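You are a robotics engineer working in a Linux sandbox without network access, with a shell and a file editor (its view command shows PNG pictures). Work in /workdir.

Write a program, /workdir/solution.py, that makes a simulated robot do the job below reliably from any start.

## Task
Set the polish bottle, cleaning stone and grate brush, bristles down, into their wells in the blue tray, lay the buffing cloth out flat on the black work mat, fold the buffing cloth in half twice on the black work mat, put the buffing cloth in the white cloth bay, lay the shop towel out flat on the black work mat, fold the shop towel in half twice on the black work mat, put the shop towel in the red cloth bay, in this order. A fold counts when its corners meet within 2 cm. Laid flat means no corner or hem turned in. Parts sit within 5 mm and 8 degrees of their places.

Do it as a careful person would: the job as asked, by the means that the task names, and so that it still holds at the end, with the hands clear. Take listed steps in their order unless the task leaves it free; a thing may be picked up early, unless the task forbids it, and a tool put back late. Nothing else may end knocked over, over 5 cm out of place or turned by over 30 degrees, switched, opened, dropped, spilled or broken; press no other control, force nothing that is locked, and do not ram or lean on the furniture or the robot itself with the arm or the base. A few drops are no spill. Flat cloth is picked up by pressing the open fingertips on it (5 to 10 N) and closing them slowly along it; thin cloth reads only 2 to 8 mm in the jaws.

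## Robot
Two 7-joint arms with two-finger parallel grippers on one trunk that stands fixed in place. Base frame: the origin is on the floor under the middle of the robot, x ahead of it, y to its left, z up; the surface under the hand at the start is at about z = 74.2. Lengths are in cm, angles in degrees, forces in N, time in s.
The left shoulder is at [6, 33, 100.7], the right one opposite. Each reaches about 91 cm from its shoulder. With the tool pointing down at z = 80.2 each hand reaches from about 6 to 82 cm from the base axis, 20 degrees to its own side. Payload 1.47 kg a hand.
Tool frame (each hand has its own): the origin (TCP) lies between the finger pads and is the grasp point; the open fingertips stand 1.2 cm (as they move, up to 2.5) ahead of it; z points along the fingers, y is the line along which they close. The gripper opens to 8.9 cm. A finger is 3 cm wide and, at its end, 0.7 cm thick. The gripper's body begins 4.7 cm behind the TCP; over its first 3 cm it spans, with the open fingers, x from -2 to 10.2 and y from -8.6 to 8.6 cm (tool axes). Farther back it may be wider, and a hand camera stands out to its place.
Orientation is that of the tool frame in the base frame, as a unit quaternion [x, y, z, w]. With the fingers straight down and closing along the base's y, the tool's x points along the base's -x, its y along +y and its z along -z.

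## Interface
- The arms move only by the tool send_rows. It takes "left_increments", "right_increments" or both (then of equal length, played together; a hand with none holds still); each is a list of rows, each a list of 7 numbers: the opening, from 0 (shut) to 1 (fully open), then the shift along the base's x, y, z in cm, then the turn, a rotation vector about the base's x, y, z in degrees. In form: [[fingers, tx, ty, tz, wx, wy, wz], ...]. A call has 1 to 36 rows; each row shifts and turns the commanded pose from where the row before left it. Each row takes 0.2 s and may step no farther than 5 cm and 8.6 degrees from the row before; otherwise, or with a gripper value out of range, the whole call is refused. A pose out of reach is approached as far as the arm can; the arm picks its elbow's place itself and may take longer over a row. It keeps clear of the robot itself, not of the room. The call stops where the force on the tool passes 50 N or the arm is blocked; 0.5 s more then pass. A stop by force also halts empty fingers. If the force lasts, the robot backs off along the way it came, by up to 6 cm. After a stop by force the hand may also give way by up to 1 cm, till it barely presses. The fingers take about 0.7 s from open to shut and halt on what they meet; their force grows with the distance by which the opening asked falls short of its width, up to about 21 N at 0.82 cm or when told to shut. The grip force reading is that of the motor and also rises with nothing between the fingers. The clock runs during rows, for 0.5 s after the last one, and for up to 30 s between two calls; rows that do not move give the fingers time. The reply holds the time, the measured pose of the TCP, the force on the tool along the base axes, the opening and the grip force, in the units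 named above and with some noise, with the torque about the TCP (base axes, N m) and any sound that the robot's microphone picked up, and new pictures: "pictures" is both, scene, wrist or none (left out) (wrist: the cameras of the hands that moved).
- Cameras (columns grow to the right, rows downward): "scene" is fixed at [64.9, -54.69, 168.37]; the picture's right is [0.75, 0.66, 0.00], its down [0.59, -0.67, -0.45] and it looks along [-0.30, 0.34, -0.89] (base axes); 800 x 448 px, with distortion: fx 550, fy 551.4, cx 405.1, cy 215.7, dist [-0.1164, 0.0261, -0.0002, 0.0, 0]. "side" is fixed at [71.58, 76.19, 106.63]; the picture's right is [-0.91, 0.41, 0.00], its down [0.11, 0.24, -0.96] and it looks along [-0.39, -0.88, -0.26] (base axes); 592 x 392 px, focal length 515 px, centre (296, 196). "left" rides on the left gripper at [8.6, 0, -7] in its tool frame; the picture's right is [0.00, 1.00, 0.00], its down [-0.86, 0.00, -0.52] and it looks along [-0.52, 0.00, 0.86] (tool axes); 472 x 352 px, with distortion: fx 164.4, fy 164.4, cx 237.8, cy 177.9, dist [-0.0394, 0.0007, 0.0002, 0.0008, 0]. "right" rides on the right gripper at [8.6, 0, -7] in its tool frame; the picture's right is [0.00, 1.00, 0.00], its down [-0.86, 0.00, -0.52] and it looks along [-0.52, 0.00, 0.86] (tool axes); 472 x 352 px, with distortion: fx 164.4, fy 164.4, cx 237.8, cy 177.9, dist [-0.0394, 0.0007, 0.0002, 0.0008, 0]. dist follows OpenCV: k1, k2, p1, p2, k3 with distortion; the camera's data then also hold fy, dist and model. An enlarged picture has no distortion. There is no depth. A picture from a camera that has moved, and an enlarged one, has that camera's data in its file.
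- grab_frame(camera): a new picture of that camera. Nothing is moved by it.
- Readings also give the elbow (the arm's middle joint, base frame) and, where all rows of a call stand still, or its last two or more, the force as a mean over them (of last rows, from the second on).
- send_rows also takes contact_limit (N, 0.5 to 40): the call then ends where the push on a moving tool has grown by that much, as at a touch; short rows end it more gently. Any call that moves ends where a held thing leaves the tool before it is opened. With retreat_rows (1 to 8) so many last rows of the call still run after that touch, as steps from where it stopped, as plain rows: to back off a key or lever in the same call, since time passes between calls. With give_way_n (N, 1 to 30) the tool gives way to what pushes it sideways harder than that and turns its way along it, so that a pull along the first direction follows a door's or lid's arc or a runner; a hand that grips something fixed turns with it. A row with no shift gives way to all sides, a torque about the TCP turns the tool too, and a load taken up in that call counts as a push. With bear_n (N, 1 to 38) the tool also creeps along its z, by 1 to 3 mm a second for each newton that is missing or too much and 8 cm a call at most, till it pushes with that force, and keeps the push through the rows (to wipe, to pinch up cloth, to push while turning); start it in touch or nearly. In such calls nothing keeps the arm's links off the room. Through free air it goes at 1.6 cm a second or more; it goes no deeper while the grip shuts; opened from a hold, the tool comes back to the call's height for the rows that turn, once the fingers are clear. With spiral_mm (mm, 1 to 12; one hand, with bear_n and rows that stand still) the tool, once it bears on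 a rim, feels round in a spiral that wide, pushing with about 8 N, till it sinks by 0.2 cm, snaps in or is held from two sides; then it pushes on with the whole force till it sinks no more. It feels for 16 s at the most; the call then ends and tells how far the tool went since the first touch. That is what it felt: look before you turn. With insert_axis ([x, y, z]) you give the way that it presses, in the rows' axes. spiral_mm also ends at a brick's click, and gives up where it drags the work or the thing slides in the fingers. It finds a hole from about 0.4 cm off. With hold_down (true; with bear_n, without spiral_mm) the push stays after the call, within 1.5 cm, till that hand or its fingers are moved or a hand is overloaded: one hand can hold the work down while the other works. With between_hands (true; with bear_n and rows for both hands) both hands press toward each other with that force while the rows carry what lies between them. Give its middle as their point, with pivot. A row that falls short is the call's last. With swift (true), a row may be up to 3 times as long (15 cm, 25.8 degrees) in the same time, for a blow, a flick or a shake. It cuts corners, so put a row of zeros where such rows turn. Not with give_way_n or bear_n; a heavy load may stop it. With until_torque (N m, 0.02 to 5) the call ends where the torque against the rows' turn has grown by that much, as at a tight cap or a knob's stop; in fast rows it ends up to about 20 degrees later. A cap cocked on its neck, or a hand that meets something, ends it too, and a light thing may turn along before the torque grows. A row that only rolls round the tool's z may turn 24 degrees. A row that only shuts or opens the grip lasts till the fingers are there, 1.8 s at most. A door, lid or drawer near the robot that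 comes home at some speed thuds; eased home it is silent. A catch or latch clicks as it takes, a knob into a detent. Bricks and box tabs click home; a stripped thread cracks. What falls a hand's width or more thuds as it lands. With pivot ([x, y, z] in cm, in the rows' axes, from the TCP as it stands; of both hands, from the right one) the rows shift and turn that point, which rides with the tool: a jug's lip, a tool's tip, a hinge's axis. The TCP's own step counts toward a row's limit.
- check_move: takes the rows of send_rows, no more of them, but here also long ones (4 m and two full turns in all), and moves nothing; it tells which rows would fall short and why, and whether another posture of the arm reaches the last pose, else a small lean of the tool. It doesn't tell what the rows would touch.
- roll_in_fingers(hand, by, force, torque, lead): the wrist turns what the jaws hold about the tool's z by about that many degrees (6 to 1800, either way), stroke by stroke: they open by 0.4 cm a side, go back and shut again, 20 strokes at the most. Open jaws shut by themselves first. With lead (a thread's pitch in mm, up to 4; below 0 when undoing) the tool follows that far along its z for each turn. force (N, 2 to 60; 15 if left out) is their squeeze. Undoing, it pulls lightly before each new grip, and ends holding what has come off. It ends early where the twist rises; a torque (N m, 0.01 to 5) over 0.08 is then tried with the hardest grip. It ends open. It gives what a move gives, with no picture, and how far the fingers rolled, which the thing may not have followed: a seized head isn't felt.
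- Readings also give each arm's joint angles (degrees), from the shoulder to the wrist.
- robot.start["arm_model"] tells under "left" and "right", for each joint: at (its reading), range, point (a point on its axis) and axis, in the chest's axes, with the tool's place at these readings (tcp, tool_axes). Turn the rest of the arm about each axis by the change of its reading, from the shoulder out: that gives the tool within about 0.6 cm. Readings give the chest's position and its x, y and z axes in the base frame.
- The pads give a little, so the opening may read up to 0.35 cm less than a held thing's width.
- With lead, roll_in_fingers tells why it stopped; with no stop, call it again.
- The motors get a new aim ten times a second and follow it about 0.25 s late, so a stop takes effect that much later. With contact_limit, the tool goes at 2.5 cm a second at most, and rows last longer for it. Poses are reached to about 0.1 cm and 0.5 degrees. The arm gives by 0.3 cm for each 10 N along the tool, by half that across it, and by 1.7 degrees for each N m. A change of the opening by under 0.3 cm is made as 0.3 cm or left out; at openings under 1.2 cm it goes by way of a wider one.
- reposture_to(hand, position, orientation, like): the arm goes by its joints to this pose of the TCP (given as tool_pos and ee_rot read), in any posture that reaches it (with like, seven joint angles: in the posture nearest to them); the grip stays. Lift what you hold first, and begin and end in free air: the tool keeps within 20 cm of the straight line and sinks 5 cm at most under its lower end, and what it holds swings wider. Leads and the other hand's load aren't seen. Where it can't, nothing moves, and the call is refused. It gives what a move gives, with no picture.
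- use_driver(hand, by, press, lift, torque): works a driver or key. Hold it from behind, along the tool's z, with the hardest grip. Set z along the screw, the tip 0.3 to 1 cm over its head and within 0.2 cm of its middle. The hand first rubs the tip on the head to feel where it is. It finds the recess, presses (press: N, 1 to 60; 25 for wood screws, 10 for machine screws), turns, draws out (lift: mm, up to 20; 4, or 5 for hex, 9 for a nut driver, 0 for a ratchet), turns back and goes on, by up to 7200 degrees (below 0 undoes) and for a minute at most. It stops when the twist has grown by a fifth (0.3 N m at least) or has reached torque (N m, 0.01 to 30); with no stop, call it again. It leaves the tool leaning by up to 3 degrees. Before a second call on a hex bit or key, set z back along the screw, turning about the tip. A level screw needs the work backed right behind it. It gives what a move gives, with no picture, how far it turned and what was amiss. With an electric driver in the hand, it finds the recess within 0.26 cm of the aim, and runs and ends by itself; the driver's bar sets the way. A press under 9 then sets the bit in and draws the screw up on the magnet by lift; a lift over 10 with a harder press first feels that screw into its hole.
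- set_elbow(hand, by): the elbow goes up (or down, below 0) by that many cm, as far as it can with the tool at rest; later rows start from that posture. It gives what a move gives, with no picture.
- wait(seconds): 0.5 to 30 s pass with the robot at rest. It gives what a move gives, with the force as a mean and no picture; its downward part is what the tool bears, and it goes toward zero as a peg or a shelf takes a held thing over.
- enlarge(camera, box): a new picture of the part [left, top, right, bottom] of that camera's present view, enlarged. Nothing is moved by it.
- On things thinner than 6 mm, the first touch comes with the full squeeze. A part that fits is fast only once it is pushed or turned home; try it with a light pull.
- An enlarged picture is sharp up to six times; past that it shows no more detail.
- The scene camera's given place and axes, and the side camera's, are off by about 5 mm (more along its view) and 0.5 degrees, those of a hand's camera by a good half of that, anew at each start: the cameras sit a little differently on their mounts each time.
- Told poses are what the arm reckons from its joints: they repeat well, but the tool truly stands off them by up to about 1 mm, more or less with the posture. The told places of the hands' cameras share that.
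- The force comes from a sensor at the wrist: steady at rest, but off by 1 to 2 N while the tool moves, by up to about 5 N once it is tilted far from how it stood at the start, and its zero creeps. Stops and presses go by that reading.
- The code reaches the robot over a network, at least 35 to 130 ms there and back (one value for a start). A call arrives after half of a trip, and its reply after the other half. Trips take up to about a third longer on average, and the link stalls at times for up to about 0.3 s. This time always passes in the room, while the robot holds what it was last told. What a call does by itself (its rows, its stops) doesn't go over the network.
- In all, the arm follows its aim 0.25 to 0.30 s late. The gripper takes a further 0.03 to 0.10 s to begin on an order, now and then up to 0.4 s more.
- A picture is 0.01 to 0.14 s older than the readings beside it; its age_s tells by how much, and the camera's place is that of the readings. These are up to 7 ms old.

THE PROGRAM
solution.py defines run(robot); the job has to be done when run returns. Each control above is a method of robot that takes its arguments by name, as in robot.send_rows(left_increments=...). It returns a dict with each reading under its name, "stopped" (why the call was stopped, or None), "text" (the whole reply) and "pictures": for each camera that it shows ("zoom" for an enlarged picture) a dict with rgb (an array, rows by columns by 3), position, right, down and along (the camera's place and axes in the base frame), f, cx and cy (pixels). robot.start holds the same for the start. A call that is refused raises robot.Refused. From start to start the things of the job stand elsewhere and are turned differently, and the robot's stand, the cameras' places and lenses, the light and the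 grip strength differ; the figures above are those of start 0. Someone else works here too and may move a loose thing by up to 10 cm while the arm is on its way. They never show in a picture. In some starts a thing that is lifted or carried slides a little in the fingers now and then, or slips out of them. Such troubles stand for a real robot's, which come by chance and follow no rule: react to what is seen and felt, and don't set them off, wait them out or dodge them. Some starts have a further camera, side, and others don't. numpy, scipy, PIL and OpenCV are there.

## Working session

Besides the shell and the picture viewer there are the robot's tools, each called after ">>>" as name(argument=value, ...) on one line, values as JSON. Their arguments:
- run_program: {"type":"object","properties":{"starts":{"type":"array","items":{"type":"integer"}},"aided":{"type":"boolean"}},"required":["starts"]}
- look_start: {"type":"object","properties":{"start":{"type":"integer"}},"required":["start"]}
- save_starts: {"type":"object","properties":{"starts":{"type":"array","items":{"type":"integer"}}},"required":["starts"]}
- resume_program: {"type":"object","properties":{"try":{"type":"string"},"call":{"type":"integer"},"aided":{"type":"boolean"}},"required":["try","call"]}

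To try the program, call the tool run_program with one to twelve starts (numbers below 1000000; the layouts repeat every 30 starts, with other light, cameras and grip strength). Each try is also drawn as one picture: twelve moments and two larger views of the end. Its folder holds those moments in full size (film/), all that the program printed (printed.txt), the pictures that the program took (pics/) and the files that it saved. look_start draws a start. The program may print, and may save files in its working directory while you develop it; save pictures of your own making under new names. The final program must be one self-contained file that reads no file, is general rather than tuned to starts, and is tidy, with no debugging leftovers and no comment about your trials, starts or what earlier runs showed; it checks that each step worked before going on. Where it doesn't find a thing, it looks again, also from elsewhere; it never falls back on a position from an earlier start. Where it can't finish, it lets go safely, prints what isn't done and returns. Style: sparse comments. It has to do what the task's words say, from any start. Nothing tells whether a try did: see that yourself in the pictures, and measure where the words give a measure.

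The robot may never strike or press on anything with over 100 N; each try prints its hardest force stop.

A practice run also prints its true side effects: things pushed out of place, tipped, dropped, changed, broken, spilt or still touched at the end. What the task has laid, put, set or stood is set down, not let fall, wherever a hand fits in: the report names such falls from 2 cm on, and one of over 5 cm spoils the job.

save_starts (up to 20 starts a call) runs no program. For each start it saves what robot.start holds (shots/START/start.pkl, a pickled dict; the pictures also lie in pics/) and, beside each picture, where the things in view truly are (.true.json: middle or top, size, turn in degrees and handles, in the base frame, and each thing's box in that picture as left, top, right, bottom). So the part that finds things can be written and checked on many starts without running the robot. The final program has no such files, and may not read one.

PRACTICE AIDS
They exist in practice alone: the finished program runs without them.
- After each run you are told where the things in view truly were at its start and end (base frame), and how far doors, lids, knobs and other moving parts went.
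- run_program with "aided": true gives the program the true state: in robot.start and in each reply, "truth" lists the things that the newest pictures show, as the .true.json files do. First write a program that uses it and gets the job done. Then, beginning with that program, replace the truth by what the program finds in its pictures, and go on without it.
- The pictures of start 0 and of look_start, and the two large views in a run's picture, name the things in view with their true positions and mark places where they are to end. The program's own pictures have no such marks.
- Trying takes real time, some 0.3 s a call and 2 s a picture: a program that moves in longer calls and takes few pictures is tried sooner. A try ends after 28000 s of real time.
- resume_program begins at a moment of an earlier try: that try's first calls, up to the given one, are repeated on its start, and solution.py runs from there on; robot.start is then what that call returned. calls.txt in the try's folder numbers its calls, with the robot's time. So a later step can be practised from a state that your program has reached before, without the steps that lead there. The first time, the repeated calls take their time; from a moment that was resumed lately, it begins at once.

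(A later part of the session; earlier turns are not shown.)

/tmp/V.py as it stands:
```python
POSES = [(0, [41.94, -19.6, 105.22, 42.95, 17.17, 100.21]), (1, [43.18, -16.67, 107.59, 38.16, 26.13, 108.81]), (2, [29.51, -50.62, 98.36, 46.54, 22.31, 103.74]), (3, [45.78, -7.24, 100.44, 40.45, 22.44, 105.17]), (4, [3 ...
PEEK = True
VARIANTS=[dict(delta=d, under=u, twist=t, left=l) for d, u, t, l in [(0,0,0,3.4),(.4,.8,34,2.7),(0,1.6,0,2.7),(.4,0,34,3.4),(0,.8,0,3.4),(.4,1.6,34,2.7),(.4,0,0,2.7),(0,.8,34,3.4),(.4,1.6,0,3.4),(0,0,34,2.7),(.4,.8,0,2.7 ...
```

```bash
cd /workdir; for s in 10 9 25 12; do echo == $s; grep "RESULT" runs/099_start$s/log.txt | grep -v "seen\|hook\|behind" | cut -c8-175; done
```

```text
== 10
variant {'delta': 0.4, 'under': 0, 'twist': 0, 'left': 2.7}
yellow flat #104 open 1.0 top 74.7 [[35.3,14.7,74.3],[35.3,-13.0,74.3],[63.2,-13.9,74.3],[63.2,13.6,74.3]]
yellow fold1 #126 [-0.6,0.7,1.2] [0.0,0.2,1.2] max 1.5
  hem right [-0.3,-0.4]
  hem left [-0.0,0.4]
yellow fold2 #159 c0 [35.6,14.8,74.3] rel [[0.9,-1.2,1.4],[0.1,-0.1,1.0],[-0.5,-0.4,0.3]] max 2.1 xy 1.6
  corners gap 2.0 shift [1.2,1.2] err c0 [-0.0,-0.2] c1 [-0.0,-0.0] c2 [0.0,-0.2]
yellow square #169 c0 [35.6,14.8,74.3] rel [[0.1,-0.6,1.4],[-0.3,0.2,1.0],[-0.5,-0.4,0.1]] max 1.5 xy 0.9
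  corners gap 1.4 shift [0.0,0.4] err c0 [-0.0,-0.2] c1 [0.1,0.0] c2 [-0.1,-0.0]
yellow scooped #190 c0 [35.5,14.8,74.3] rel [[0.0,-1.4,1.4],[0.0,0.5,1.0],[-0.3,-0.1,0.2]] max 2.0 xy 1.9
yellow over #195 c0 [42.4,-42.8,88.3] rel [[-1.7,1.3,2.9],[-1.3,2.4,0.0],[-1.1,1.5,-0.3]] max 3.6 xy 2.7
yellow bay #201 c0 [33.9,-42.7,74.5] rel [[2.9,1.6,1.5],[0.1,2.5,1.3],[-0.3,1.4,1.1]] max 3.6 xy 3.3
  corners gap 3.5 shift [1.6,3.0] err c0 [-0.0,-0.0] c1 [0.1,0.0] c2 [-0.0,0.0]
yellow square #213 c0 [33.9,-42.7,74.5] rel [[1.2,0.7,1.7],[-0.3,2.4,1.4],[-0.4,1.2,0.9]] max 2.8 xy 2.4
  corners gap 2.0 shift [1.0,0.8] err c0 [-0.0,-0.0] c1 [0.1,0.1] c2 [-0.0,0.0]
yellow square #222 c0 [33.9,-42.7,74.5] rel [[1.4,0.5,1.7],[-0.2,2.3,1.4],[-0.4,1.2,0.9]] max 2.7 xy 2.4
  corners gap 2.0 shift [0.2,1.0] err c0 [-0.0,-0.0] c1 [0.2,-0.0] c2 [-0.1,0.0]
yellow square #231 c0 [33.9,-42.7,74.5] rel [[0.8,0.6,1.6],[-0.8,2.3,1.5],[-0.4,1.2,0.8]] max 2.9 xy 2.4
  corners gap 1.9 shift [0.4,0.0] err c0 [-0.0,-0.0] c1 [0.2,0.0] c2 [-0.1,-0.1]
green flat #282 open 1.0 top 75.1 [[34.8,13.4,74.3],[35.1,-14.5,74.6],[63.1,-13.8,74.3],[62.8,13.2,74.3]]
green fold1 #302 [-1.1,0.7,0.3] [-0.1,0.4,1.2] max 1.3
  hem right [0.7,-2.2]
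  hem left [-0.0,0.4]
green fold1 #314 [3.0,-1.3,0.2] [-0.4,-1.9,1.2] max 3.3
  hem right [-3.2,-0.1]
  hem left [0.2,-1.8]
green fold1 #326 [0.2,-0.6,0.7] [-0.4,-1.1,1.2] max 1.7
  hem right [-0.6,0.4]
  hem left [0.3,-1.0]
green fold1 #340 [0.2,-0.6,0.7] [-0.4,-1.1,1.2] max 1.7
  hem right [-0.6,0.4]
  hem left [0.2,-1.1]
green fold1 #364 [-0.1,-1.1,0.5] [-0.4,-1.1,1.2] max 1.7
green fold1 #379 [-0.2,-0.6,0.4] [-0.4,-1.1,1.2] max 1.7
green fold1 #396 [-0.3,-1.4,0.1] [-0.4,-1.1,1.2] max 1.7
green fold1 #411 [0.0,-1.3,0.6] [-0.4,-1.1,1.2] max 1.7
== 9
variant {'delta': 0, 'under': 0, 'twist': 34, 'left': 2.7}
yellow flat #117 open 0.99 top 74.8 [[33.2,20.0,74.3],[32.8,-7.8,74.3],[60.8,-8.9,74.3],[60.8,18.4,74.3]]
yellow fold1 #137 [-2.6,1.8,1.0] [0.9,1.3,1.0] max 3.3
  hem right [2.4,-1.2]
  hem left [-0.6,1.4]
yellow fold1 #149 [-0.8,0.2,1.2] [0.0,0.1,1.2] max 1.5
  hem right [0.5,-0.1]
  hem left [0.0,0.2]
yellow fold2 #185 c0 [33.7,19.7,74.3] rel [[0.6,-0.4,1.3],[-0.8,0.4,1.0],[-1.0,-0.1,0.0]] max 2.1 xy 1.6
  corners gap 1.7 shift [1.2,0.6] err c0 [0.4,0.2] c1 [0.2,0.1] c2 [0.1,0.0]
yellow scooped #206 c0 [33.7,19.7,74.3] rel [[0.2,-1.2,1.4],[-0.7,0.4,1.1],[-0.9,0.1,0.1]] max 2.1 xy 1.8
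yellow over #211 c0 [40.9,-37.6,89.0] rel [[-2.4,2.0,2.3],[-1.7,0.9,0.4],[-1.1,0.6,-0.2]] max 3.9 xy 3.1
yellow bay #217 c0 [29.2,-36.7,74.5] rel [[2.9,0.0,2.9],[0.8,-1.1,0.9],[0.5,-1.0,0.2]] max 4.1 xy 2.9
  corners gap 2.7 shift [1.0,2.8] err c0 [1.0,-0.7] c1 [0.2,0.0]
yellow square #229 c0 [29.2,-36.6,74.4] rel [[0.1,-1.1,1.7],[-1.3,-2.0,1.6],[-0.7,-1.8,0.5]] max 2.9 xy 2.4
  corners gap 2.3 shift [1.4,-1.6] err c0 [1.1,-0.7] c1 [-0.8,0.2]
yellow square #238 c0 [29.3,-36.8,74.5] rel [[2.1,-2.5,2.3],[-0.4,-2.5,0.2],[-0.8,-1.4,0.8]] max 4.0 xy 3.3
  corners gap 2.6 shift [-2.2,1.8] err c0 [0.9,-0.6] c1 [0.1,0.1]
yellow square #247 c0 [29.3,-36.8,74.5] rel [[-0.3,-0.3,1.5],[-0.9,-2.4,0.6],[-0.9,-1.5,0.5]] max 2.6 xy 2.6
  corners gap 2.4 shift [1.4,-1.4] err c0 [0.9,-0.6] c1 [0.0,0.2] c2 [-3.5,-0.0]
green flat #345 open 1.0 top 74.9 [[32.7,19.9,74.3],[32.5,-8.2,74.6],[60.5,-8.4,74.3],[60.6,19.0,74.3]]
green fold1 #365 [-0.3,0.4,1.2] [0.1,-0.1,1.2] max 1.3
  hem right [0.0,-0.6]
  hem left [-0.3,-0.1]
green fold2 #400 c0 [33.1,19.8,74.3] rel [[0.3,1.5,0.8],[-0.3,0.4,0.6],[-0.7,-0.9,0.1]] max 2.7 xy 2.6
green scooped #422 c0 [33.0,19.0,74.3] rel [[-0.4,0.1,1.2],[-0.7,-1.0,0.9],[-1.0,-1.8,0.1]] max 2.3 xy 2.1
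green over #428 c0 [53.6,-26.5,88.4] rel [[2.0,3.6,2.9],[0.4,2.4,0.0],[0.4,0.0,1.6]] max 5.0 xy 4.1
green bay #433 c0 [62.4,-26.0,74.5] rel [[-3.3,4.6,0.0],[0.0,3.5,0.1],[-1.7,1.2,0.2]] max 5.7 xy 5.7
== 25
variant {'delta': 0.4, 'under': 0.8, 'twist': 0, 'left': 2.7}
yellow flat #112 open 1.0 top 74.7 [[40.6,15.1,74.3],[40.1,-12.8,74.3],[68.1,-13.9,74.3],[68.3,13.9,74.3]]
yellow fold1 #132 [-0.6,0.9,1.3] [1.2,0.4,1.1] max 1.7
  hem right [0.1,-0.8]
  hem left [-1.1,0.6]
yellow fold2 #163 c0 [40.6,15.0,74.3] rel [[1.2,-1.6,1.8],[0.4,0.1,0.2],[0.3,0.0,0.1]] max 2.7 xy 2.0
  corners gap 2.6 shift [2.2,1.6] err c0 [-0.2,0.0] c1 [-0.1,0.0] c2 [-3.0,-0.5]
yellow square #173 c0 [40.6,15.0,74.3] rel [[-0.6,-0.3,1.8],[-0.9,1.0,-0.1],[0.3,0.1,0.1]] max 2.3 xy 1.5
  corners gap 1.5 shift [0.0,0.0] err c0 [-0.2,0.0] c1 [-0.3,0.1]
yellow scooped #193 c0 [40.6,15.0,74.3] rel [[-0.5,-0.7,1.7],[-0.9,1.0,-0.1],[0.3,0.1,0.1]] max 2.5 xy 1.7
yellow over #199 c0 [49.8,-46.4,91.2] rel [[-8.3,5.4,1.4],[-3.3,1.9,-1.7],[-3.5,0.7,-0.9]] max 10.0 xy 9.9
yellow bay #205 c0 [42.2,-43.7,78.5] rel [[0.6,1.3,-1.8],[-2.4,-0.6,-1.5],[-1.5,-0.4,-0.8]] max 3.6 xy 3.6
  corners gap 4.0 shift [1.8,3.6] err c0 [0.6,2.6] c1 [0.0,0.0] c2 [-1.6,0.6]
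yellow square #217 c0 [41.6,-44.3,77.1] rel [[-1.9,0.6,0.1],[-2.9,-0.1,0.5],[-1.2,0.0,0.4]] max 2.9 xy 2.9
  corners gap 2.4 shift [0.8,-0.8] err c0 [0.0,2.0] c1 [0.1,0.3] c2 [-2.0,0.6]
yellow square #226 c0 [43.0,-44.3,77.2] rel [[-3.2,0.7,0.1],[-4.1,-0.2,0.7],[-2.2,0.0,0.7]] max 4.2 xy 4.1
  corners gap 2.4 shift [1.2,-0.8] err c0 [0.0,3.4] c1 [-0.1,0.4] c2 [-1.8,0.7]
yellow square #235 c0 [43.1,-44.3,77.2] rel [[-2.1,0.9,1.1],[-4.0,-0.3,0.9],[-2.1,-0.1,0.8]] max 4.1 xy 4.0
  corners gap 3.1 shift [1.2,-2.0] err c0 [0.0,3.5] c1 [0.2,2.7]
green flat #401 open 0.99 top 75.6 [[41.1,14.8,74.3],[40.9,-13.0,74.7],[67.6,-13.6,74.3],[68.1,14.1,74.4]]
green fold1 #425 [-1.4,1.1,1.2] [0.0,0.8,1.2] max 2.1
  hem right [1.0,-1.3]
  hem left [-0.2,0.8]
green fold1 #437 [-0.6,0.4,1.3] [-0.1,0.0,1.2] max 1.5
  hem right [-0.1,-0.6]
  hem left [0.0,0.0]
green fold2 #470 c0 [41.4,14.9,74.3] rel [[1.0,-1.1,0.7],[-1.1,-0.3,0.1],[-0.6,0.0,0.1]] max 2.3 xy 2.2
  corners gap 4.8 shift [5.0,0.4] err c0 [0.3,-0.1] c1 [-3.0,-0.3]
green square #480 c0 [41.4,14.9,74.3] rel [[-4.3,-2.2,1.7],[-4.6,-1.2,-0.2],[-1.7,0.1,0.4]] max 5.1 xy 4.8
  corners gap 5.2 shift [5.0,-2.4] err c0 [0.3,-0.1] c1 [-8.7,2.7]
green square #489 c0 [41.4,14.9,74.3] rel [[-7.9,-4.7,-0.2],[-6.9,-2.5,-0.1],[-1.9,0.1,0.1]] max 9.2 xy 9.2
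green scooped #506 c0 [41.4,14.9,74.3] rel [[-7.9,-5.3,-0.2],[-7.0,-2.5,-0.1],[-1.9,0.1,0.0]] max 9.5 xy 9.5
green over #512 c0 [64.0,-30.6,89.2] rel [[1.5,4.0,4.0],[1.9,1.8,1.6],[0.6,2.0,0.6]] max 5.9 xy 4.3
green bay #517 c0 [71.2,-30.7,74.6] rel [[-4.4,6.6,1.7],[-0.9,3.1,0.0],[-0.2,2.1,-0.1]] max 8.1 xy 7.9
== 12
variant {'delta': 0.4, 'under': 0.8, 'twist': 34, 'left': 2.7}
yellow flat #100 open 1.0 top 74.7 [[35.8,15.0,74.4],[35.2,-12.7,74.3],[63.2,-13.9,74.3],[63.7,13.6,74.3]]
yellow fold1 #120 [-0.6,0.8,1.2] [0.4,0.3,1.2] max 1.6
  hem right [0.0,-0.6]
  hem left [-0.4,0.5]
yellow fold2 #151 c0 [36.0,15.1,74.3] rel [[1.0,-1.3,1.4],[0.0,-0.2,1.1],[-0.1,-0.4,0.2]] max 2.2 xy 1.6
  corners gap 2.1 shift [1.6,1.4] err c0 [0.1,-0.0] c1 [0.0,0.1] c2 [-0.0,0.0]
yellow square #161 c0 [36.0,15.1,74.3] rel [[0.1,-0.9,1.4],[-0.1,-0.1,1.0],[-0.1,-0.3,0.2]] max 1.7 xy 0.9
  corners gap 1.6 shift [0.2,1.0] err c0 [0.1,-0.0] c1 [0.1,0.1] c2 [-0.0,0.0]
yellow scooped #179 c0 [36.0,15.1,74.3] rel [[0.1,-1.3,1.4],[0.0,0.1,1.1],[0.0,-0.1,0.2]] max 1.9 xy 1.4
yellow over #184 c0 [42.3,-41.8,88.5] rel [[-3.8,0.8,3.2],[-1.7,1.6,0.3],[-1.0,0.6,0.4]] max 5.0 xy 3.9
yellow bay #190 c0 [34.1,-41.5,74.8] rel [[3.3,-0.2,1.2],[0.6,0.9,1.0],[0.3,0.2,0.5]] max 3.5 xy 3.3
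  corners gap 3.5 shift [0.0,4.0] err c0 [0.1,-0.1] c1 [0.1,-0.1] c2 [0.0,-0.0]
yellow square #202 c0 [34.1,-41.5,74.5] rel [[0.5,0.7,1.5],[-0.4,0.9,1.2],[-0.3,0.3,0.5]] max 1.7 xy 1.0
  corners gap 1.6 shift [1.0,0.4] err c0 [0.1,-0.1] c1 [0.1,0.0] c2 [-0.1,-0.1]
green flat #290 open 0.99 top 75.6 [[36.1,14.6,74.3],[36.0,-13.5,74.6],[63.2,-13.9,74.4],[63.2,14.0,74.3]]
green fold1 #314 [-1.1,1.0,1.0] [0.2,0.8,1.1] max 1.8
  hem right [0.2,-1.1]
  hem left [-0.5,0.9]
green fold1 #334 [-1.7,0.4,0.1] [0.1,0.6,1.1] max 1.7
  hem right [0.7,-2.1]
  hem left [-0.4,0.7]
green fold1 #346 [-1.1,0.0,0.5] [-0.2,-0.2,1.1] max 1.2
  hem right [0.1,-0.8]
  hem left [-0.1,-0.1]
green fold1 #370 [-0.9,0.0,0.2] [-0.1,-0.2,1.1] max 1.1
  hem right [0.3,-2.4]
  hem left [-0.1,-0.2]
green fold1 #382 [3.3,-3.3,-0.1] [-0.6,-2.8,1.0] max 4.7
green fold1 #397 [2.4,-3.7,-0.8] [-0.8,-3.0,1.0] max 4.5
green fold1 #405 [2.4,-3.7,-0.8] [-0.8,-3.0,1.0] max 4.5
green fold1 #420 [2.3,-1.6,-1.5] [-1.0,-3.2,0.9] max 3.5
green fold2 #448 c0 [36.8,14.6,74.3] rel [[-1.4,1.1,0.1],[2.3,-0.3,1.8],[-1.6,-3.2,0.3]] max 5.1 xy 4.9
  corners gap 3.8 shift [4.8,-0.6] err c0 [0.9,0.3] c1 [-4.0,-1.1]
green square #458 c0 [36.8,14.6,74.3] rel [[-7.4,-2.0,-0.2],[-2.7,2.7,-0.2],[-4.0,-3.9,0.0]] max 7.7 xy 7.7
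green scooped #475 c0 [36.8,14.6,74.3] rel [[-7.2,-2.4,-0.2],[-2.8,2.5,-0.2],[-3.9,-3.9,0.0]] max 7.6 xy 7.6
green over #481 c0 [59.9,-31.3,90.0] rel [[-0.5,6.3,3.5],[1.2,4.3,-0.3],[-1.4,4.0,5.0]] max 7.2 xy 6.3
green bay #486 c0 [65.3,-32.0,74.5] rel [[-2.5,5.3,0.0],[1.3,4.6,0.0],[-5.0,5.1,0.4]] max 7.2 xy 7.1
```

```bash
cd /workdir/dev; grep -l "NEAR_LEFT\|outs\[2\]\|outs\[3\]" x*.py y*.py z*.py r*.py; for f in x4.py y1.py y5.py y7.py z3.py z4.py; do echo "== $f"; cat $f; done | cut -c1-220
```

```text
x5.py
y4.py
y5.py
y6.py
y7.py
z3.py
z4.py
== x4.py
def body(b, cloth, flat):
    sheet = b.inspect(cloth); tag(b, cloth, 'fold1')
    b.second_fold(cloth, sheet, flat); sheet = b.inspect(cloth); tag(b, cloth, 'fold2')
    c = true(cloth)[0]; b.park('left'); b.fly({'right': (vec(c[0] + 3, c[1] - 3, 84), 0)}, 86); zoom(b, 'right', (130, 40, 342, 200))
    b.put_away(cloth, sheet); b.fly({'right': (vec(b.last_seen, 92), -180)}); zoom(b, 'right', (120, 60, 352, 232)); tag(b, cloth, 'bay')
== y1.py
def body(b, cloth, flat):
    WATCH[0] = cloth.name; tr(b); tag(b, cloth, 'fold1'); c = true(cloth)
    def prof():
        b.fly({'left': (vec(c[0][0] + 2, c[0][1] + 9, 80), 90 + 180), 'right': (vec(c[1][0] + 2, c[1][1] + 12, 84), -90)}, 84) if 0 else None
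        peek(b, c[0] + (2, 0, .5), 5); tr(b)
    prof()
    # long press at the left corner
    x = c[0][0]; yl, yr = c[0][1] - 1.5, c[1][1] + 1.7
    b.fly({'left': (vec(x + 1.5, yl, 84), 270), 'right': (vec(x + 2, yr, 84), -90)}, 86)
    z0 = MAT + finger_reach(0) + .15
    b.go('left', dict(width=0, rows=4), dict(to=vec(x + 1.3, yl, z0 + 1.6)), dict(to=vec(x + .5, yl, z0 + .1), rows=4))
    b.go('left', dict(rows=4), bear_n=6, hold_down=True)
    b.robot.wait(seconds=20); b.now = b.robot.wait(seconds=1)
    b.go('left', dict(by=UP, rows=2), dict(z=84), may_empty=True); tr(b); tag(b, cloth, 'longpress'); prof()
    # reverse bend at the right corner
    w = 3.0; z0 = MAT + finger_reach(w) + .2; xe = true(cloth)[2][0] - .5; xc = xe + .55 + w / 2
    b.go('right', dict(width=w, rows=4), dict(to=vec(xc + 1, yr, z0 + 1.6)), dict(to=vec(xc, yr, z0 + .1), rows=4))
    b.go('right', dict(rows=3), bear_n=5); tr(b); tag(b, cloth, 'pressed')
    b.go('right', dict(by=vec(.45, 0, 0), width=w - .9, rows=3), dict(rows=2), bear_n=5); tr(b); tag(b, cloth, 'bent'); zoom(b, 'right', (150, 90, 322, 220))
    b.go('right', dict(by=vec(-.45, 0, 0), width=w, rows=3), dict(rows=2), bear_n=5); tr(b); tag(b, cloth, 'unbent')
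    b.go('right', dict(by=UP, rows=2), dict(z=80), may_empty=True); tr(b); tag(b, cloth, 'off'); zoom(b, 'right', (130, 40, 342, 200))
== y5.py
def crease(b, sheet, side, yaw, hand='right', marks=(.5, .15, .85), thick=.3):
    out = sheet.outs[side]; touch = MAT + finger_reach(0)
    edges = [sheet.edge(sheet.corners[side] + leftward(out) * m * sheet.sides[side], out) for m in marks]
    b.fly({hand: (vec(edges[0] - out * 2.5, 84), yaw)}, 84); b.go(hand, dict(width=0, rows=4))
    for e in edges:
        b.go(hand, dict(to=vec(e - out * 2.6, touch + 3.2)), dict(to=vec(e - out * 2.4, touch + 1.2), rows=3), dict(to=vec(e - out * 1.4, touch + thick + .4), rows=3), dict(to=vec(e - out * .3, touch + thick + .1), rows=
        b.go(hand, dict(rows=3), bear_n=8); log('TAG crease', b.place(hand)[2] - touch)
        b.go(hand, dict(by=3 * UP, rows=3), may_empty=True)
def body(b, cloth, flat, FROM_HEM=6):
    sheet = b.inspect(cloth); rel(b, cloth, 'fold2'); log('SHEET', short(sheet))
    self = b; P = vec(sheet.centre, 75.5)
    self.park('left')
    crease(b, sheet, 0, 0, marks=(.45, .2, .68, .9)); rel(b, cloth, 'creased'); b.go('right', dict(z=90)); peek(b, P, 11)
    sheet = b.inspect(cloth); log('SHEET', short(sheet)); self.park('left')
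    out = sheet.outs[0]; far = leftward(out); aside = FROM_HEM - 7
    place = sheet.corners[NEAR_LEFT] + far * FROM_HEM + out * 13
    self.pinch(self.aim(cloth, sheet, lambda s: {'right': Grip(s.edge(place, out), out, bearing(out) - 90 * np.sign(cloth.bay[0]), 4)}))
    rel(b, cloth, 'pinched'); peek(b, P, 11); zoom(b, 'right', (150, 90, 322, 220))
    self.go('right', *[dict(by=vec(-out * back, up), lean=(0, 0)) for back, up in ((1.5, 4.5), (3.5, 4), (4, 2.5), (1, 4))], step=2); rel(b, cloth, 'lift')
    peek(b, b.place('right') - 8 * UP, 14)
    bay, outward = self.in_tray(cloth.bay)[:2], self.tray.axes[:2, 0] * np.sign(cloth.bay[0])
    self.last_seen = bay; bay = bay + leftward(-outward) * aside
    self.go('right', dict(z=103), dict(to=vec(max(bay[0], 40), bay[1] + 4, 103), yaw=bearing(self.tray.axes[:, 0]) - 270), step=3); rel(b, cloth, 'over')
    self.go('right', *[dict(to=vec(bay + outward * s, z), lean=outward * lean) for s, z, lean in SLIDE_IN], step=1.5)
    self.go('right', dict(by=vec(-outward * .8, .3), width=2.4, rows=2), dict(by=vec(-outward, 2), rows=3), dict(by=3 * UP), dict(z=92, lean=(0, 0)), may_empty=True)
    b.fly({'right': (vec(b.last_seen, 92), -180)}); zoom(b, 'right', (120, 60, 352, 232)); rel(b, cloth, 'bay')
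== y7.py
def scoop_station(edge, out, yaw, inward, width, lean=35, above=0):
    _, across, along = tool_axes(yaw, -out * lean).T
    pad = vec(edge - out * inward, MAT + .7 * np.sin(np.radians(lean)) + .05 + above)
    return dict(to=pad - along * finger_reach(width) - across * np.sign(across[:2] @ out) * width / 2, yaw=yaw, lean=-out * lean, width=width)
def body(b, cloth, flat):
    sheet = b.inspect(cloth); rel(b, cloth, 'fold2')
    self = b; P = vec(sheet.centre, 75.5)
    self.park('left')
    out = sheet.outs[0]; far = leftward(out); aside = FROM_HEM - 7
    place = sheet.corners[NEAR_LEFT] + far * FROM_HEM + out * 13
    g = self.aim(cloth, sheet, lambda s: {'right': Grip(s.edge(place, out), out, bearing(out) - 90 * np.sign(cloth.bay[0]), 4)})['right']
    S = lambda *a, **k: scoop_station(g.edge, g.out, g.yaw, *a, lean=LEAN, **k)
    b.go('right', S(-1, 4.5, above=5), S(-.8, 4.5, above=.6), dict(S(-.6, 4.5), rows=3), dict(S(IN, 4.5), rows=6), dict(rows=1)); zoom(b, 'right', (150, 90, 322, 220)); rel(b, cloth, 'under')
    b.go('right', *[S(IN + .3 * k / 8, w) for k, w in enumerate(np.linspace(4.5, 1.3, 9))], dict(rows=1)); zoom(b, 'right', (150, 90, 322, 220))
    b.go('right', dict(S(IN + .3, .4), width=0)); b.go('right', dict(rows=2))
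    rel(b, cloth, 'pinched'); zoom(b, 'right', (150, 90, 322, 220))
    self.go('right', *[dict(by=vec(-out * back, up), lean=-out * lean) for back, up, lean in ((1.5, 4.5, 20), (3.5, 4.5, 5), (4, 3, 0), (1, 4.5, 0))], step=2); rel(b, cloth, 'lift')
    peek(b, b.place('right') - 8 * UP, 14)
    bay, outward = self.in_tray(cloth.bay)[:2], self.tray.axes[:2, 0] * np.sign(cloth.bay[0])
    self.last_seen = bay; bay = bay + leftward(-outward) * aside - outward * .7
    self.go('right', dict(z=104), dict(to=vec(max(bay[0], 40), bay[1] + 4, 104), yaw=bearing(self.tray.axes[:, 0]) - 270), step=3); rel(b, cloth, 'over')
    self.go('right', *[dict(to=vec(bay + outward * (s + (z > 80) * 1.2), z + (z > 80) * 1.), lean=outward * lean) for s, z, lean in SLIDE_IN], step=1.5)
    self.go('right', dict(by=vec(-outward * .8, .3), width=2.4, rows=2), dict(by=vec(-outward, 2), rows=3), dict(by=3 * UP), dict(z=92, lean=(0, 0)), may_empty=True)
    b.fly({'right': (vec(b.last_seen, 92), -180)}); zoom(b, 'right', (120, 60, 352, 232)); rel(b, cloth, 'bay')
FROM_HEM, IN, LEAN = 6, 1.5, 35
== z3.py
def cs(b, cloth, what, h):
    tr(b, h=h); c = true(cloth); k = (1, 2) if h == 'right' else (0, 3)
    log('RESULT', cloth.tint, what, '#%d' % CALLS[0], 'hand', b.place(h).round(2), 'op', b.opening(h), 'F', b.force(h), 'bot', c[k[0]], 'top', c[k[1]])
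def trial(b, cloth, sheet, h, bite, pre=0, steps=True):
    self = b; k = 0 if h == 'right' else 2
    out = sheet.outs[k]; far = leftward(out) * (1 if h == 'right' else -1); start = sheet.corners[NEAR_RIGHT if h == 'right' else NEAR_LEFT] + far * .5
    yaw = bearing(far) + (0 if h == 'right' else 360 * 0)
    b.park(HANDS[h == 'left'])
    BITES[2] = bite
    grips = self.aim(cloth, sheet, lambda s: {h: Grip(s.edge(start + far * END_INSET, out), out, yaw, 2)}); g = grips[h]
    Z = lambda: zoom(b, h, (170, 130, 302, 230))
    cs(b, cloth, 'before', h)
    if pre:
        S = lambda w, up: dict(to=vec(g.edge - out * (bite - w / 2), MAT + .2 + finger_reach(w) + up), yaw=yaw, lean=(0, 0), width=w)
        w = bite - .55
        b.go(h, S(w, 4), S(w, 1.3), dict(S(w, .1), rows=3), dict(rows=1))
        b.go(h, dict(rows=3), dict(by=vec(-out * pre / 2, 0), width=w - pre, rows=5), bear_n=6, may_empty=True); Z(); cs(b, cloth, 'pre', h)
        b.go(h, dict(by=UP * 1.5, rows=2), dict(by=UP * 2), may_empty=True); Z(); cs(b, cloth, 'pre off', h)
    self.move({h: [g.station(g.widths[0], above) for above in (4, .8)] for h, g in grips.items()})
    self.move({h: [dict(g.station(g.widths[0], .25), rows=2), dict(rows=1)] for h, g in grips.items()})
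    S = g.sweep()
    for part in ((S[:7], S[7:]) if steps else (S,)):
        self.move({h: part}, bear_n=6, may_empty=True); Z(); cs(b, cloth, 'sweep', h)
    self.move({h: [dict(by=-.22 * self.axes(h)[:, 2], rows=2)] for h in grips}, may_empty=True)
    self.move({h: [dict(width=0)] for h in grips}); b.go(h, dict(rows=2))
    b.go(h, dict(by=vec(-out, 3)), step=2); Z(); cs(b, cloth, 'up', h)
    b.go(h, dict(by=vec(out, -2.5)), step=2); b.slip_off([h])
def body(b, cloth, flat):
    sheet = b.inspect(cloth)
    for a in TRIALS: trial(b, cloth, sheet, *a)
== z4.py
def cs(b, cloth, what, h):
    zoom(b, h, (170, 130, 302, 230)); tr(b, h=h); c = true(cloth); k = (1, 2) if h == 'right' else (0, 3)
    log('RESULT', cloth.tint, what, '#%d' % CALLS[0], 'hand', b.place(h).round(2), 'op', b.opening(h), 'F', b.force(h), 'bot', c[k[0]], 'upper', c[k[1]])
def pose(g, width, angle, inward, height, finger=1):
    lean = -g.out * angle
    _, across, along = tool_axes(g.yaw, lean).T
    place = vec(g.edge - g.out * inward, MAT + height) - along * finger_reach(width) + finger * across * np.sign(across[:2] @ g.out) * width / 2
    return dict(to=place, yaw=g.yaw, lean=lean, width=width)
def steps(S): return [dict(by=b['to'] - a['to'], lean=b['lean'], width=b['width']) for a, b in zip(S, S[1:])]
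def trial(b, cloth, sheet, h, bite, way):
    self = b; k = 0 if h == 'right' else 2
    out = sheet.outs[k]; far = leftward(out) * (1 if h == 'right' else -1); start = sheet.corners[NEAR_RIGHT if h == 'right' else NEAR_LEFT] + far * .5
    yaw = bearing(far)
    b.park(HANDS[h == 'left'])
    g = self.aim(cloth, sheet, lambda s: {h: Grip(s.edge(start + far * END_INSET, out), out, yaw, 2)})[h]
    S = [pose(g, w, a, bite, .09 + .7 * np.sin(np.radians(max(-a, 0)))) for w, a in way]
    b.go(h, dict(S[0], z=S[0]['to'][2] + 4), dict(S[0], z=S[0]['to'][2] + .8), dict(S[0], z=S[0]['to'][2] + .25, rows=3), dict(rows=1))
    R = steps(S); n = len(R)
    for part in ([dict(rows=3)] + R[:n - 6], R[n - 6:n - 4], R[n - 4:]):
        self.move({h: part}, bear_n=6, may_empty=True); cs(b, cloth, 'sweep', h)
    w = way[-1][0]; s = bite - w
    b.go(h, pose(g, w, 6, s, .4, -1), pose(g, w - .4, 6, s, .4, -1), pose(g, w - .8, 6, s, .4, -1), pose(g, .6, 6, s, .4, -1), may_empty=True); cs(b, cloth, 'meet', h)
    self.move({h: [dict(width=0)]}); b.go(h, dict(rows=2))
    b.go(h, dict(by=vec(-out, 3)), step=2); cs(b, cloth, 'up', h)
    b.go(h, dict(by=vec(out, -2.5)), step=2); b.slip_off([h])
def body(b, cloth, flat):
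    sheet = b.inspect(cloth)
    for a in TRIALS: trial(b, cloth, sheet, *a)
A = [(4.6, 2), (4.2, 2.2), (3.8, 2.4), (3.4, 2.6), (3.05, 2.6), (3.05, -2), (2.7, -8), (2.35, -10), (2.35, -4), (2.0, 0), (1.7, 4)]
B = [(3.2, 2.5), (2.8, 2.5), (2.4, 2.5), (2.0, 2.5), (1.65, 2.5), (1.65, -5), (1.3, -12), (1.3, -16), (1.3, -10), (1.0, -4), (1.0, 3)]
```

```bash
cd /workdir/dev; for f in x5.py y4.py y6.py; do echo "== $f"; cat $f; done | cut -c1-240; cd ..; for r in 06[0-9] 07[0-9] 08[0-9]; do for d in runs/${r}_*; do if grep -q "RESULT.* bay" $d/log.txt 2>/dev/null; then echo "$d $(grep 'RESULT.* \(fold2\|bay\)' $d/log.txt | sed -E 's/RESULT //; s/hand \[[^]]*\] op [0-9.]+//; s/c0 \[[^]]*\]//' | cut -c1-110 | tr '\n' ' ')"; fi; done; done | cut -c1-260 | tail -32
```

```text
== x5.py
def body(b):
    cloth = CLOTHS[0]; b.last_seen = vec(35, -9); sheet = b.inspect(cloth); C = sheet.corners; X = vec(35, 0, 75)
    out = sheet.outs[1]
    def cr(m): return sheet.edge(C[1] + (C[2] - C[1]) * m, out) - out * 1.2
    pats(b, {'right': [([cr(m)], -90) for m in (.07, .22, .36)], 'left': [([cr(m)], 270) for m in (.68, .82, .95)]}, 2)
    b.go('left', dict(by=(0, 8, 0))); pats(b, {'right': [([cr(.5)], -90)]}, 2)
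    tr(b, 'crease pressed'); peek(b, X, 12)
    out = sheet.outs[3]
    def hm(m): e = sheet.edge(C[0] + (C[3] - C[0]) * m, out); return [e - out * 3.2, e - out * .6]
    pats(b, {'right': [(hm(m), -90) for m in (.06, .3)], 'left': [(hm(m), 270) for m in (.7, .94)]}, 2)
    sheet = b.inspect(cloth); state(b); peek(b, X, 12)
    b.second_fold(cloth, sheet); sheet = b.inspect(cloth); state(b); peek(b, X, 12)
    C = sheet.corners; out = sheet.outs[0]
    def cr(m): return sheet.edge(C[0] + (C[1] - C[0]) * m, out) - out * 1.4
    b.park('left'); pats(b, {'right': [([cr(m)], -180) for m in (.85, .5, .15)]}, 4, 4.5)
    sheet = b.inspect(cloth); state(b); peek(b, X, 12)
== y4.py
def body(b, cloth, flat, FROM_HEM=3.2):
    sheet = b.inspect(cloth); rel(b, cloth, 'fold2'); log('SHEET', short(sheet))
    self = b; P = vec(sheet.centre, 75.5)
    self.park('left')
    out = sheet.outs[0]; far = leftward(out); aside = FROM_HEM - 7
    place = sheet.corners[NEAR_LEFT] + far * FROM_HEM + out * 13
    self.pinch(self.aim(cloth, sheet, lambda s: {'right': Grip(s.edge(place, out), out, bearing(out) - 90 * np.sign(cloth.bay[0]), 4)}))
    rel(b, cloth, 'pinched'); peek(b, P, 11)
    self.go('right', *[dict(by=vec(-out * back, up), lean=(0, 0)) for back, up in ((1.5, 4.5), (3.5, 4), (4, 2.5), (1, 4))], step=2); rel(b, cloth, 'lift')
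    peek(b, b.place('right') - 8 * UP, 14)
    bay, outward = self.in_tray(cloth.bay)[:2], self.tray.axes[:2, 0] * np.sign(cloth.bay[0])
    self.last_seen = bay; bay = bay + leftward(-outward) * aside
    self.go('right', dict(z=103), dict(to=vec(max(bay[0], 40), bay[1] + 4, 103), yaw=bearing(self.tray.axes[:, 0]) - 270), step=3); rel(b, cloth, 'over')
    for s, z, lean in SLIDE_IN:
        self.go('right', dict(to=vec(bay + outward * s, z), lean=outward * lean), step=1.5)
        if z < 86: rel(b, cloth, 'slide')
    self.go('right', dict(by=vec(-outward * .8, .3), width=2.4, rows=2), dict(by=vec(-outward, 2), rows=3), dict(by=3 * UP), dict(z=92, lean=(0, 0)), may_empty=True)
    b.fly({'right': (vec(b.last_seen, 92), -180)}); zoom(b, 'right', (120, 60, 352, 232)); rel(b, cloth, 'bay')
== y6.py
def body(b, cloth, flat):
    sheet = b.inspect(cloth); rel(b, cloth, 'fold2')
    self = b; P = vec(sheet.centre, 75.5)
    self.park('left')
    out = sheet.outs[0]; far = leftward(out); aside = FROM_HEM - 7
    place = sheet.corners[NEAR_LEFT] + far * FROM_HEM + out * 13
    self.pinch(self.aim(cloth, sheet, lambda s: {'right': Grip(s.edge(place, out), out, bearing(out) - 90 * np.sign(cloth.bay[0]), 4, DRAW)}))
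    rel(b, cloth, 'pinched'); zoom(b, 'right', (150, 90, 322, 220))
    self.go('right', *[dict(by=vec(-out * back, up), lean=(0, 0)) for back, up in ((1.5, 4.5), (3.5, 4), (4, 2.5), (1, 4))], step=2); rel(b, cloth, 'lift')
    peek(b, b.place('right') - 8 * UP, 14)
    bay, outward = self.in_tray(cloth.bay)[:2], self.tray.axes[:2, 0] * np.sign(cloth.bay[0])
    self.last_seen = bay; bay = bay + leftward(-outward) * aside
    self.go('right', dict(z=103), dict(to=vec(max(bay[0], 40), bay[1] + 4, 103), yaw=bearing(self.tray.axes[:, 0]) - 270), step=3); rel(b, cloth, 'over')
    self.go('right', *[dict(to=vec(bay + outward * s, z), lean=outward * lean) for s, z, lean in SLIDE_IN], step=1.5)
    self.go('right', dict(by=vec(-outward * .8, .3), width=2.4, rows=2), dict(by=vec(-outward, 2), rows=3), dict(by=3 * UP), dict(z=92, lean=(0, 0)), may_empty=True)
    b.fly({'right': (vec(b.last_seen, 92), -180)}); zoom(b, 'right', (120, 60, 352, 232)); rel(b, cloth, 'bay')
FROM_HEM, DRAW = 6, 2
runs/076_start0 yellow fold2 #154 open 0.27 top 77.7 [[30.8,4.7,74.3],[30.1,3.8,75.8],[29.4,4.5,75.3],[30.7,4.6,74.5]] [1.9 1. yellow bay #169 open 0.26 top 77.7 [[25.5,-50.6,74.5],[27.1,-51.4,75.8],[26.0,-51.6,75.4],[25.1,-49.0,74.8]] [ 
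runs/076_start28 yellow fold2 #142 open 0.28 top 76.5 [[36.5,5.1,74.3],[35.9,3.7,75.7],[34.5,4.9,75.2],[36.6,5.2,74.6]] [2.1 1. yellow bay #157 open 0.23 top 77.9 [[36.6,-47.8,74.7],[36.9,-50.6,75.8],[35.0,-50.7,75.2],[34.6,-48.7,74.7]] [ green fold2 #240 open
runs/076_start3 yellow fold2 #163 open 0.26 top 77.8 [[40.9,15.0,74.3],[40.2,14.1,76.0],[39.4,14.6,75.3],[41.1,14.7,74.6]] [2. yellow bay #178 open 0.26 top 77.5 [[41.6,-42.4,74.5],[42.5,-42.0,76.0],[41.1,-42.4,75.5],[41.0,-41.4,74.8]] [ green fold2 #263 open 
runs/076_start9 yellow fold2 #145 open 0.27 top 77.0 [[33.6,20.3,74.3],[33.4,19.1,75.6],[32.0,19.5,75.2],[33.2,20.1,74.6]] [1. yellow bay #163 open 0.22 top 77.8 [[33.2,-36.4,74.5],[31.9,-36.3,75.4],[30.6,-36.4,75.5],[33.1,-36.2,74.6]] [ green fold2 #251 open 
runs/078_start0 yellow fold2 #26 open 0.26 top 77.1 [[30.5,4.8,74.3],[31.1,4.6,75.5],[32.6,5.5,74.7],[30.5,4.5,74.9]] [1.4 1.9 yellow bay #44 open 0.25 top 77.5 [[24.7,-52.8,74.5],[26.5,-51.4,75.6],[25.3,-49.3,74.8],[24.5,-50.1,75.0]] [2 
runs/080_start0 yellow fold2 #30 open 0.26 top 76.7 [[30.5,4.8,74.3],[30.8,4.5,75.7],[30.4,5.3,75.3],[30.3,4.5,74.4]] [1.5 1.  yellow bay #74 open 0.26 top 77.2 [[24.4,-52.3,74.5],[26.7,-51.0,75.8],[25.3,-51.1,75.6],[24.8,-51.3,75.3]] [2 
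runs/081_start0 yellow fold2 #4   rel [[0.3,-0.3,1.4],[-0.1,0.5,1.0],[-0.2,-0.3,0.1]] max 1.5 xy 0.9 yellow bay #38   rel [[1.1,0.9,0.5],[-0.6,0.5,1.0],[-1.1,0.0,-0.1]] max 2.5 xy 2.4 
runs/082_start0 yellow fold2 #4   rel [[0.3,-0.3,1.4],[-0.1,0.5,1.0],[-0.2,-0.3,0.1]] max 1.5 xy 0.9 yellow bay #34   rel [[2.8,1.4,0.6],[1.3,0.8,0.4],[1.0,0.6,-0.3]] max 3.2 xy 3.1 
runs/083_start0 yellow fold2 #4   rel [[0.3,-0.3,1.4],[-0.1,0.5,1.0],[-0.2,-0.3,0.1]] max 1.5 xy 0.9 yellow bay #48   rel [[6.6,1.2,-1.7],[-4.1,10.0,-4.7],[11.9,10.8,-1.8]] max 16.3 xy 16.1 
runs/084_start0 yellow fold2 #4   rel [[0.3,-0.3,1.4],[-0.1,0.5,1.0],[-0.2,-0.3,0.1]] max 1.5 xy 0.9 yellow bay #26   rel [[0.0,3.1,1.3],[0.1,1.9,0.5],[0.3,3.9,0.2]] max 3.9 xy 3.9 
runs/085_start0 yellow fold2 #4   rel [[0.3,-0.3,1.4],[-0.1,0.5,1.0],[-0.2,-0.3,0.1]] max 1.5 xy 0.9 yellow bay #29   rel [[2.3,1.6,1.3],[0.8,1.5,1.2],[0.5,0.9,0.5]] max 3.1 xy 2.8 
```

```bash
cd /workdir; for r in 079 081 082 083 084 085 086 087 088 089 090 091; do for d in runs/${r}_*; do echo "$d"; grep 'RESULT.* \(pinched\|lift\|over\|under\)' $d/log.txt | cut -c8-150 | head -3; done; done; ls runs/099_start0 | head -80 | tr '\n' ' '
```

```text
runs/079_start0
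runs/081_start0
yellow pinched #15 hand [42.5 -4.7 76.8] op 0.29 c0 [30.5  4.8 74.3] rel [[0.4,-0.3,1.4],[-0.4,0.8,1.0],[-0.4,-0.1,0.1]] max 1.5 xy 1.4
yellow lift #19 hand [31.8  5.8 98.8] op 0.29 c0 [27.4  0.8 82.7] rel [[-3.6,4.8,2.0],[0.0,2.2,-0.3],[0.3,1.6,0.1]] max 6.3 xy 6.0
yellow over #23 hand [ 39.9 -47.2 106.9] op 0.26 c0 [ 45.9 -50.7  90.3] rel [[-6.6,-3.6,2.4],[-1.8,-0.4,-0.1],[-1.4,0.6,-0.2]] max 7.9 xy 7.5
runs/082_start0
yellow pinched #13 hand [33.6 -5.5 76.9] op 0.29 c0 [30.5  4.8 74.3] rel [[-0.1,-1.0,1.4],[-0.2,0.6,1.0],[-0.2,-0.2,0.1]] max 1.7 xy 1.6
yellow lift #17 hand [33.6  4.5 91.8] op 0.29 c0 [29.6  3.4 77.2] rel [[0.3,2.1,3.3],[0.2,1.6,1.7],[0.6,0.7,1.3]] max 3.9 xy 2.1
yellow over #21 hand [ 39.9 -44.9 103. ] op 0.29 c0 [ 42.1 -49.6  88.5] rel [[-2.4,1.2,3.2],[-1.5,0.7,1.5],[-0.8,1.1,1.1]] max 4.2 xy 2.7
runs/083_start0
yellow pinched #35 hand [36.2 -8.2 76.9] op 0.99 c0 [30.6  4.8 74.3] rel [[-0.3,-5.6,1.3],[-0.3,-3.0,1.2],[-0.3,-0.9,0.7]] max 5.8 xy 5.6
yellow lift #39 hand [36.4  1.7 91.9] op 0.99 c0 [29.7  2.1 74.4] rel [[1.3,2.7,7.3],[2.3,0.8,0.3],[1.0,2.2,0.0]] max 7.9 xy 3.0
yellow over #43 hand [ 40.  -42.2 103. ] op 0.96 c0 [ 38.5 -48.8  85.3] rel [[-2.2,2.2,7.5],[-3.5,10.3,-6.0],[8.2,8.7,-9.3]] max 20.8 xy 12.3
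runs/084_start0
yellow pinched #13 hand [36.3 -3.5 76.9] op 0.96 c0 [30.5  4.8 74.3] rel [[0.9,2.0,1.3],[-0.2,1.2,0.3],[-0.2,-0.1,0.0]] max 2.7 xy 2.4
yellow lift #16 hand [36.3  6.6 91.8] op 0.38 c0 [30.5  4.9 78.6] rel [[1.1,4.2,1.0],[0.0,3.0,1.2],[2.4,0.3,0.8]] max 4.5 xy 4.3
yellow over #21 hand [ 40.  -42.3 103.1] op 0.35 c0 [ 41.3 -48.   89.6] rel [[-3.4,2.5,0.8],[-2.8,0.7,1.0],[0.4,3.0,0.8]] max 4.3 xy 4.2
runs/085_start0
yellow under #10 hand [36.4 -6.6 77.8] op 4.51 c0 [30.5  4.8 74.3] rel [[0.3,-0.2,1.4],[-0.1,0.5,1.0],[-0.2,-0.3,0.1]] max 1.4 xy 0.8
yellow pinched #15 hand [36.3 -8.  76.9] op 0.38 c0 [30.5  4.8 74.3] rel [[0.1,-1.4,1.4],[-0.2,0.0,1.0],[-0.2,-0.2,0.2]] max 2.0 xy 1.4
yellow lift #18 hand [36.3  2.  93.3] op 0.32 c0 [30.4  0.4 77.9] rel [[0.1,2.9,2.7],[0.0,2.4,1.1],[0.6,1.6,0.4]] max 4.0 xy 2.9
runs/086_start28
runs/087_start28
runs/088_start0
runs/089_start28
runs/090_start0
runs/091_start0
calls.txt film film.png log.txt pics printed.txt solution.py v004.pkl v006.pkl v008.pkl v010.pkl v012.pkl v014.pkl v026.pkl v028.pkl v030.pkl v032.pkl v045.pkl v047.pkl v049.pkl v051.pkl v063.pkl v065.pkl v068.pkl v070.pkl v072.pkl v074.pkl v075.pkl v088.pkl v089.pkl v100.pkl v101.pkl v107.pkl v108.pkl v120.pkl v121.pkl v123.pkl v124.pkl v125.pkl v126.pkl v129.pkl v135.pkl v138.pkl v145.pkl v152.pkl v153.pkl v156.pkl v157.pkl v164.pkl v166.pkl v167.pkl v173.pkl v175.pkl v176.pkl v182.pkl v184.pkl v185.pkl v188.pkl v190.pkl v192.pkl v204.pkl v211.pkl v212.pkl v213.pkl v217.pkl v219.pkl v220.pkl v222.pkl v223.pkl v229.pkl v231.pkl v232.pkl v238.pkl v240.pkl v241.pkl v243.pkl v249.pkl v251.pkl v254.pkl v255.pkl 
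```

```bash
cd /workdir; grep -n "BITE\|\.bite" runs/098_start2/solution.py | cut -c1-200; sed -n '/def crimp/,/def smooth_off/p' runs/098_start2/solution.py; cat dev/rr.sh dev/r2.sh dev/mv.sh; cat dev/r7.py | head -30 | cut -c1-200
```

```text
846:LONG_BITE, SHORT_BITE = 3.4, 1.7
853:        self.name, self.tint, self.bay, self.bite = name, tint, bay, bite
856:CLOTHS = (Cloth('buffing cloth', 'yellow', WHITE_BAY, LONG_BITE), Cloth('shop towel', 'green', RED_BAY, SHORT_BITE))
963:    def __init__(self, edge, out, yaw, layers=1, bite=LONG_BITE - .1):
964:        self.edge, self.out, self.yaw, self.layers, self.bite = edge, out, yaw, layers, bite
977:        return self.pose(width, min(np.degrees(drop / (width + .7)), steepest), self.bite, drop - .1 + above, 1)
1182:        wide, narrow = (grip.pose(width, 0, LONG_BITE, .1, 1) for width in (2.8, 1.2))
1184:        if cloth.bite == SHORT_BITE:
1185:            self.pinch({'right': Grip(grip.edge, grip.out, grip.yaw, 1, SHORT_BITE)})
1188:            self.go('right', grip.pose(2.8, 0, LONG_BITE, .8, 1), dict(wide, rows=3))
1238:        out, far, bite = sheet.outs[0], leftward(sheet.outs[0]), cloth.bite
1246:        self.pinch(self.aim(cloth, sheet, lambda s: {'left': Grip(s.edge(place, out), out, bearing(far) + 180, 2, LONG_BITE)}, 4))
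1249:        leans, short = {'left': -14, 'right': 12}, {'left': 0, 'right': LONG_BITE - bite}
1262:        if bite == LONG_BITE:
    def crimp(self, cloth, sheet):
        """Leaves a slight bend by the near right corner, so that this layer will later rise in the pinch with the one above."""
        grip = self.corner_grip(sheet, 0, 0, 0)
        wide, narrow = (grip.pose(width, 0, LONG_BITE, .1, 1) for width in (2.8, 1.2))
        self.fly({'right': (wide['to'] + 5 * UP, grip.yaw)}, 86)
        if cloth.bite == SHORT_BITE:
            self.pinch({'right': Grip(grip.edge, grip.out, grip.yaw, 1, SHORT_BITE)})
            HOOK(self, 'curl')
        else:
            self.go('right', grip.pose(2.8, 0, LONG_BITE, .8, 1), dict(wide, rows=3))
            self.go('right', dict(rows=3), dict(by=(narrow['to'] - wide['to']) * (1, 1, 0), width=1.2, rows=5), bear_n=6, may_empty=True)
        self.go('right', dict(by=vec(grip.out * .4, 1.5), width=1.8, rows=2), dict(z=84, lean=(0, 0)), may_empty=True)

    def smooth_off(self, ahead, strokes):
# compact per-stage results
cd /workdir; sh dev/res.sh $1 | grep -v "seen\| spread #\| flat #\|tospread\|tofetch\|variant\|misses" | sed -E 's/c0 \[[^]]*\] //; s/ rel//; s/ hook (right|left|land|scooped) op ([0-9.]+) ([0-9.]+) gf.*/\1 \2\/\3/; s/ behind/b/' | awk '/^(right|left|land|scooped|b )/ {printf "%s ", $0; next} {print}' | sed -E 's/right ([0-9.]+)\/[0-9.]+ /R\1 /; s/left [0-9.]+\/([0-9.]+) /L\1 /; s/land [0-9.\/]+ //; s/scooped ([0-9.]+)\/[0-9.]+ /S\1 /; s/b ([0-9.]+) [0-9]+ /b\1 /' | cut -c1-${2:-140}
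cd /workdir; sh dev/res.sh $1 | grep -v "seen\| flat #\|pinned\|${2:-weave}" | sed -E 's/c0 \[[^]]*\] //; s/ rel//; s/ #[0-9]+//; s/ hook (right|curl|closed) op ([0-9.]+) ([0-9.]+) gf.*/@\1 \2/; s/ hook left op ([0-9.]+) ([0-9.]+) gf.*/@L \2/; s/ behind ([0-9.]+).*/@b \1/; s/^variant/@/' | awk '/^@/ {printf "%s ", substr($0,2); next} {print}' | cut -c1-${3:-150}
# usage: mv.sh "starts" 'python settings' -> dev build whose variants go by the order of the starts
cd /workdir; python3 - $1 > /tmp/V.py <<'G'
import sys, pickle
out = []
for i, n in enumerate(sys.argv[1:]):
    s = pickle.load(open(f'/workdir/shots/{n}/start.pkl', 'rb')); out.append((i, list(s['right_tool_pos']) + list(s['left_tool_pos'])))
print('POSES =', out)
G
echo "$2" >> /tmp/V.py; sh dev/mk.sh ${3:-dev/r8.py} /tmp/V.py
trace(Folder, 'crimp', 'true_up', 'square_up', 'lay_down', 'iron', 'learn', 'scoop')
CL = [0]; STAGE = ['']
J = lambda a: str(np.round(a, 1).tolist()).replace(' ', '')
def line4(cloth):
    c = true(cloth); D = np.linalg.norm(c[:, None] - c, axis=-1); H = np.linalg.norm((c[:, None] - c)[..., :2], axis=-1)
    return f'c0 {J(c[0])} rel {J(c[1:] - c[0])} max {D.max():.1f} xy {H.max():.1f}'
def HOOK(b, what, *a):
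    if what == 'close': log('CLOSE2', CL[0].tint, STAGE[0], a[0], CALLS[0], a[1].round(2).tolist(), a[2].round(3).tolist()); return
    if what in ('untouched', 'pinned', 'scooped', 'over'): tr(b); log('RESULT', CL[0].tint, what, '#%d' % CALLS[0], line4(CL[0])); return
    if what in ('right', 'curl', 'closed'): zoom(b, 'right', (170, 130, 302, 230))
    log('RESULT   hook', what, 'op', b.opening('right'), b.opening('left'), 'gf', b.now['right_gripper_force'])
def STEP(b, cloth, what, s):
    CL[0] = cloth; STAGE[0] = what
    if s is None: tr(b)
    c = true(cloth); D = np.linalg.norm(c[:, None] - c, axis=-1)
    if what in ('fold2', 'bay', 'square'): line = line4(cloth)
    elif what == 'fold1': line = f'{J(c[2] - c[1])} {J(c[3] - c[0])} max {max(D[1, 2], D[0, 3]):.1f}'
    else: line = f"open {TRUTH[cloth.name]['lies_open']} top {TRUTH[cloth.name]['top_z']} {J(c)}"
    log('RESULT', cloth.tint, what, '#%d' % CALLS[0], line)
    if s: log('RESULT   seen', f'area {s.area:.0f} sides {s.sides.round(1)} gaps {s.gaps.round(1)} corners {J(s.corners)}'); state(b)
_top = Folder.top_corner
def top_corner(b, cloth, k, view, guess, ways):
    p = _top(b, cloth, k, view, guess, ways); t = true(cloth)[k + 1, :2]
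    log('RESULT   weave', k + 1, 'score', np.round(b.weaves[k].score, 2), 'err', None if p is None else J(ways @ (p - t)), 'guess-c', J(ways @ (guess - true(cloth)[1 if k == 1 else 0, :2])))
    return t if USE_TRUTH else p
Folder.top_corner = top_corner
def run(robot):
    b = Folder(Spy(robot)); BENCH[0] = b; MOST[0] = 7
    v = min(POSES, key=lambda p: norm(vec(p[1]) - vec(robot.start['right_tool_pos'], robot.start['left_tool_pos'])))[0]; TUNE.update(VARIANTS[v % len(VARIANTS)]); log('RESULT variant', VARIANTS[v % le
    try:
```

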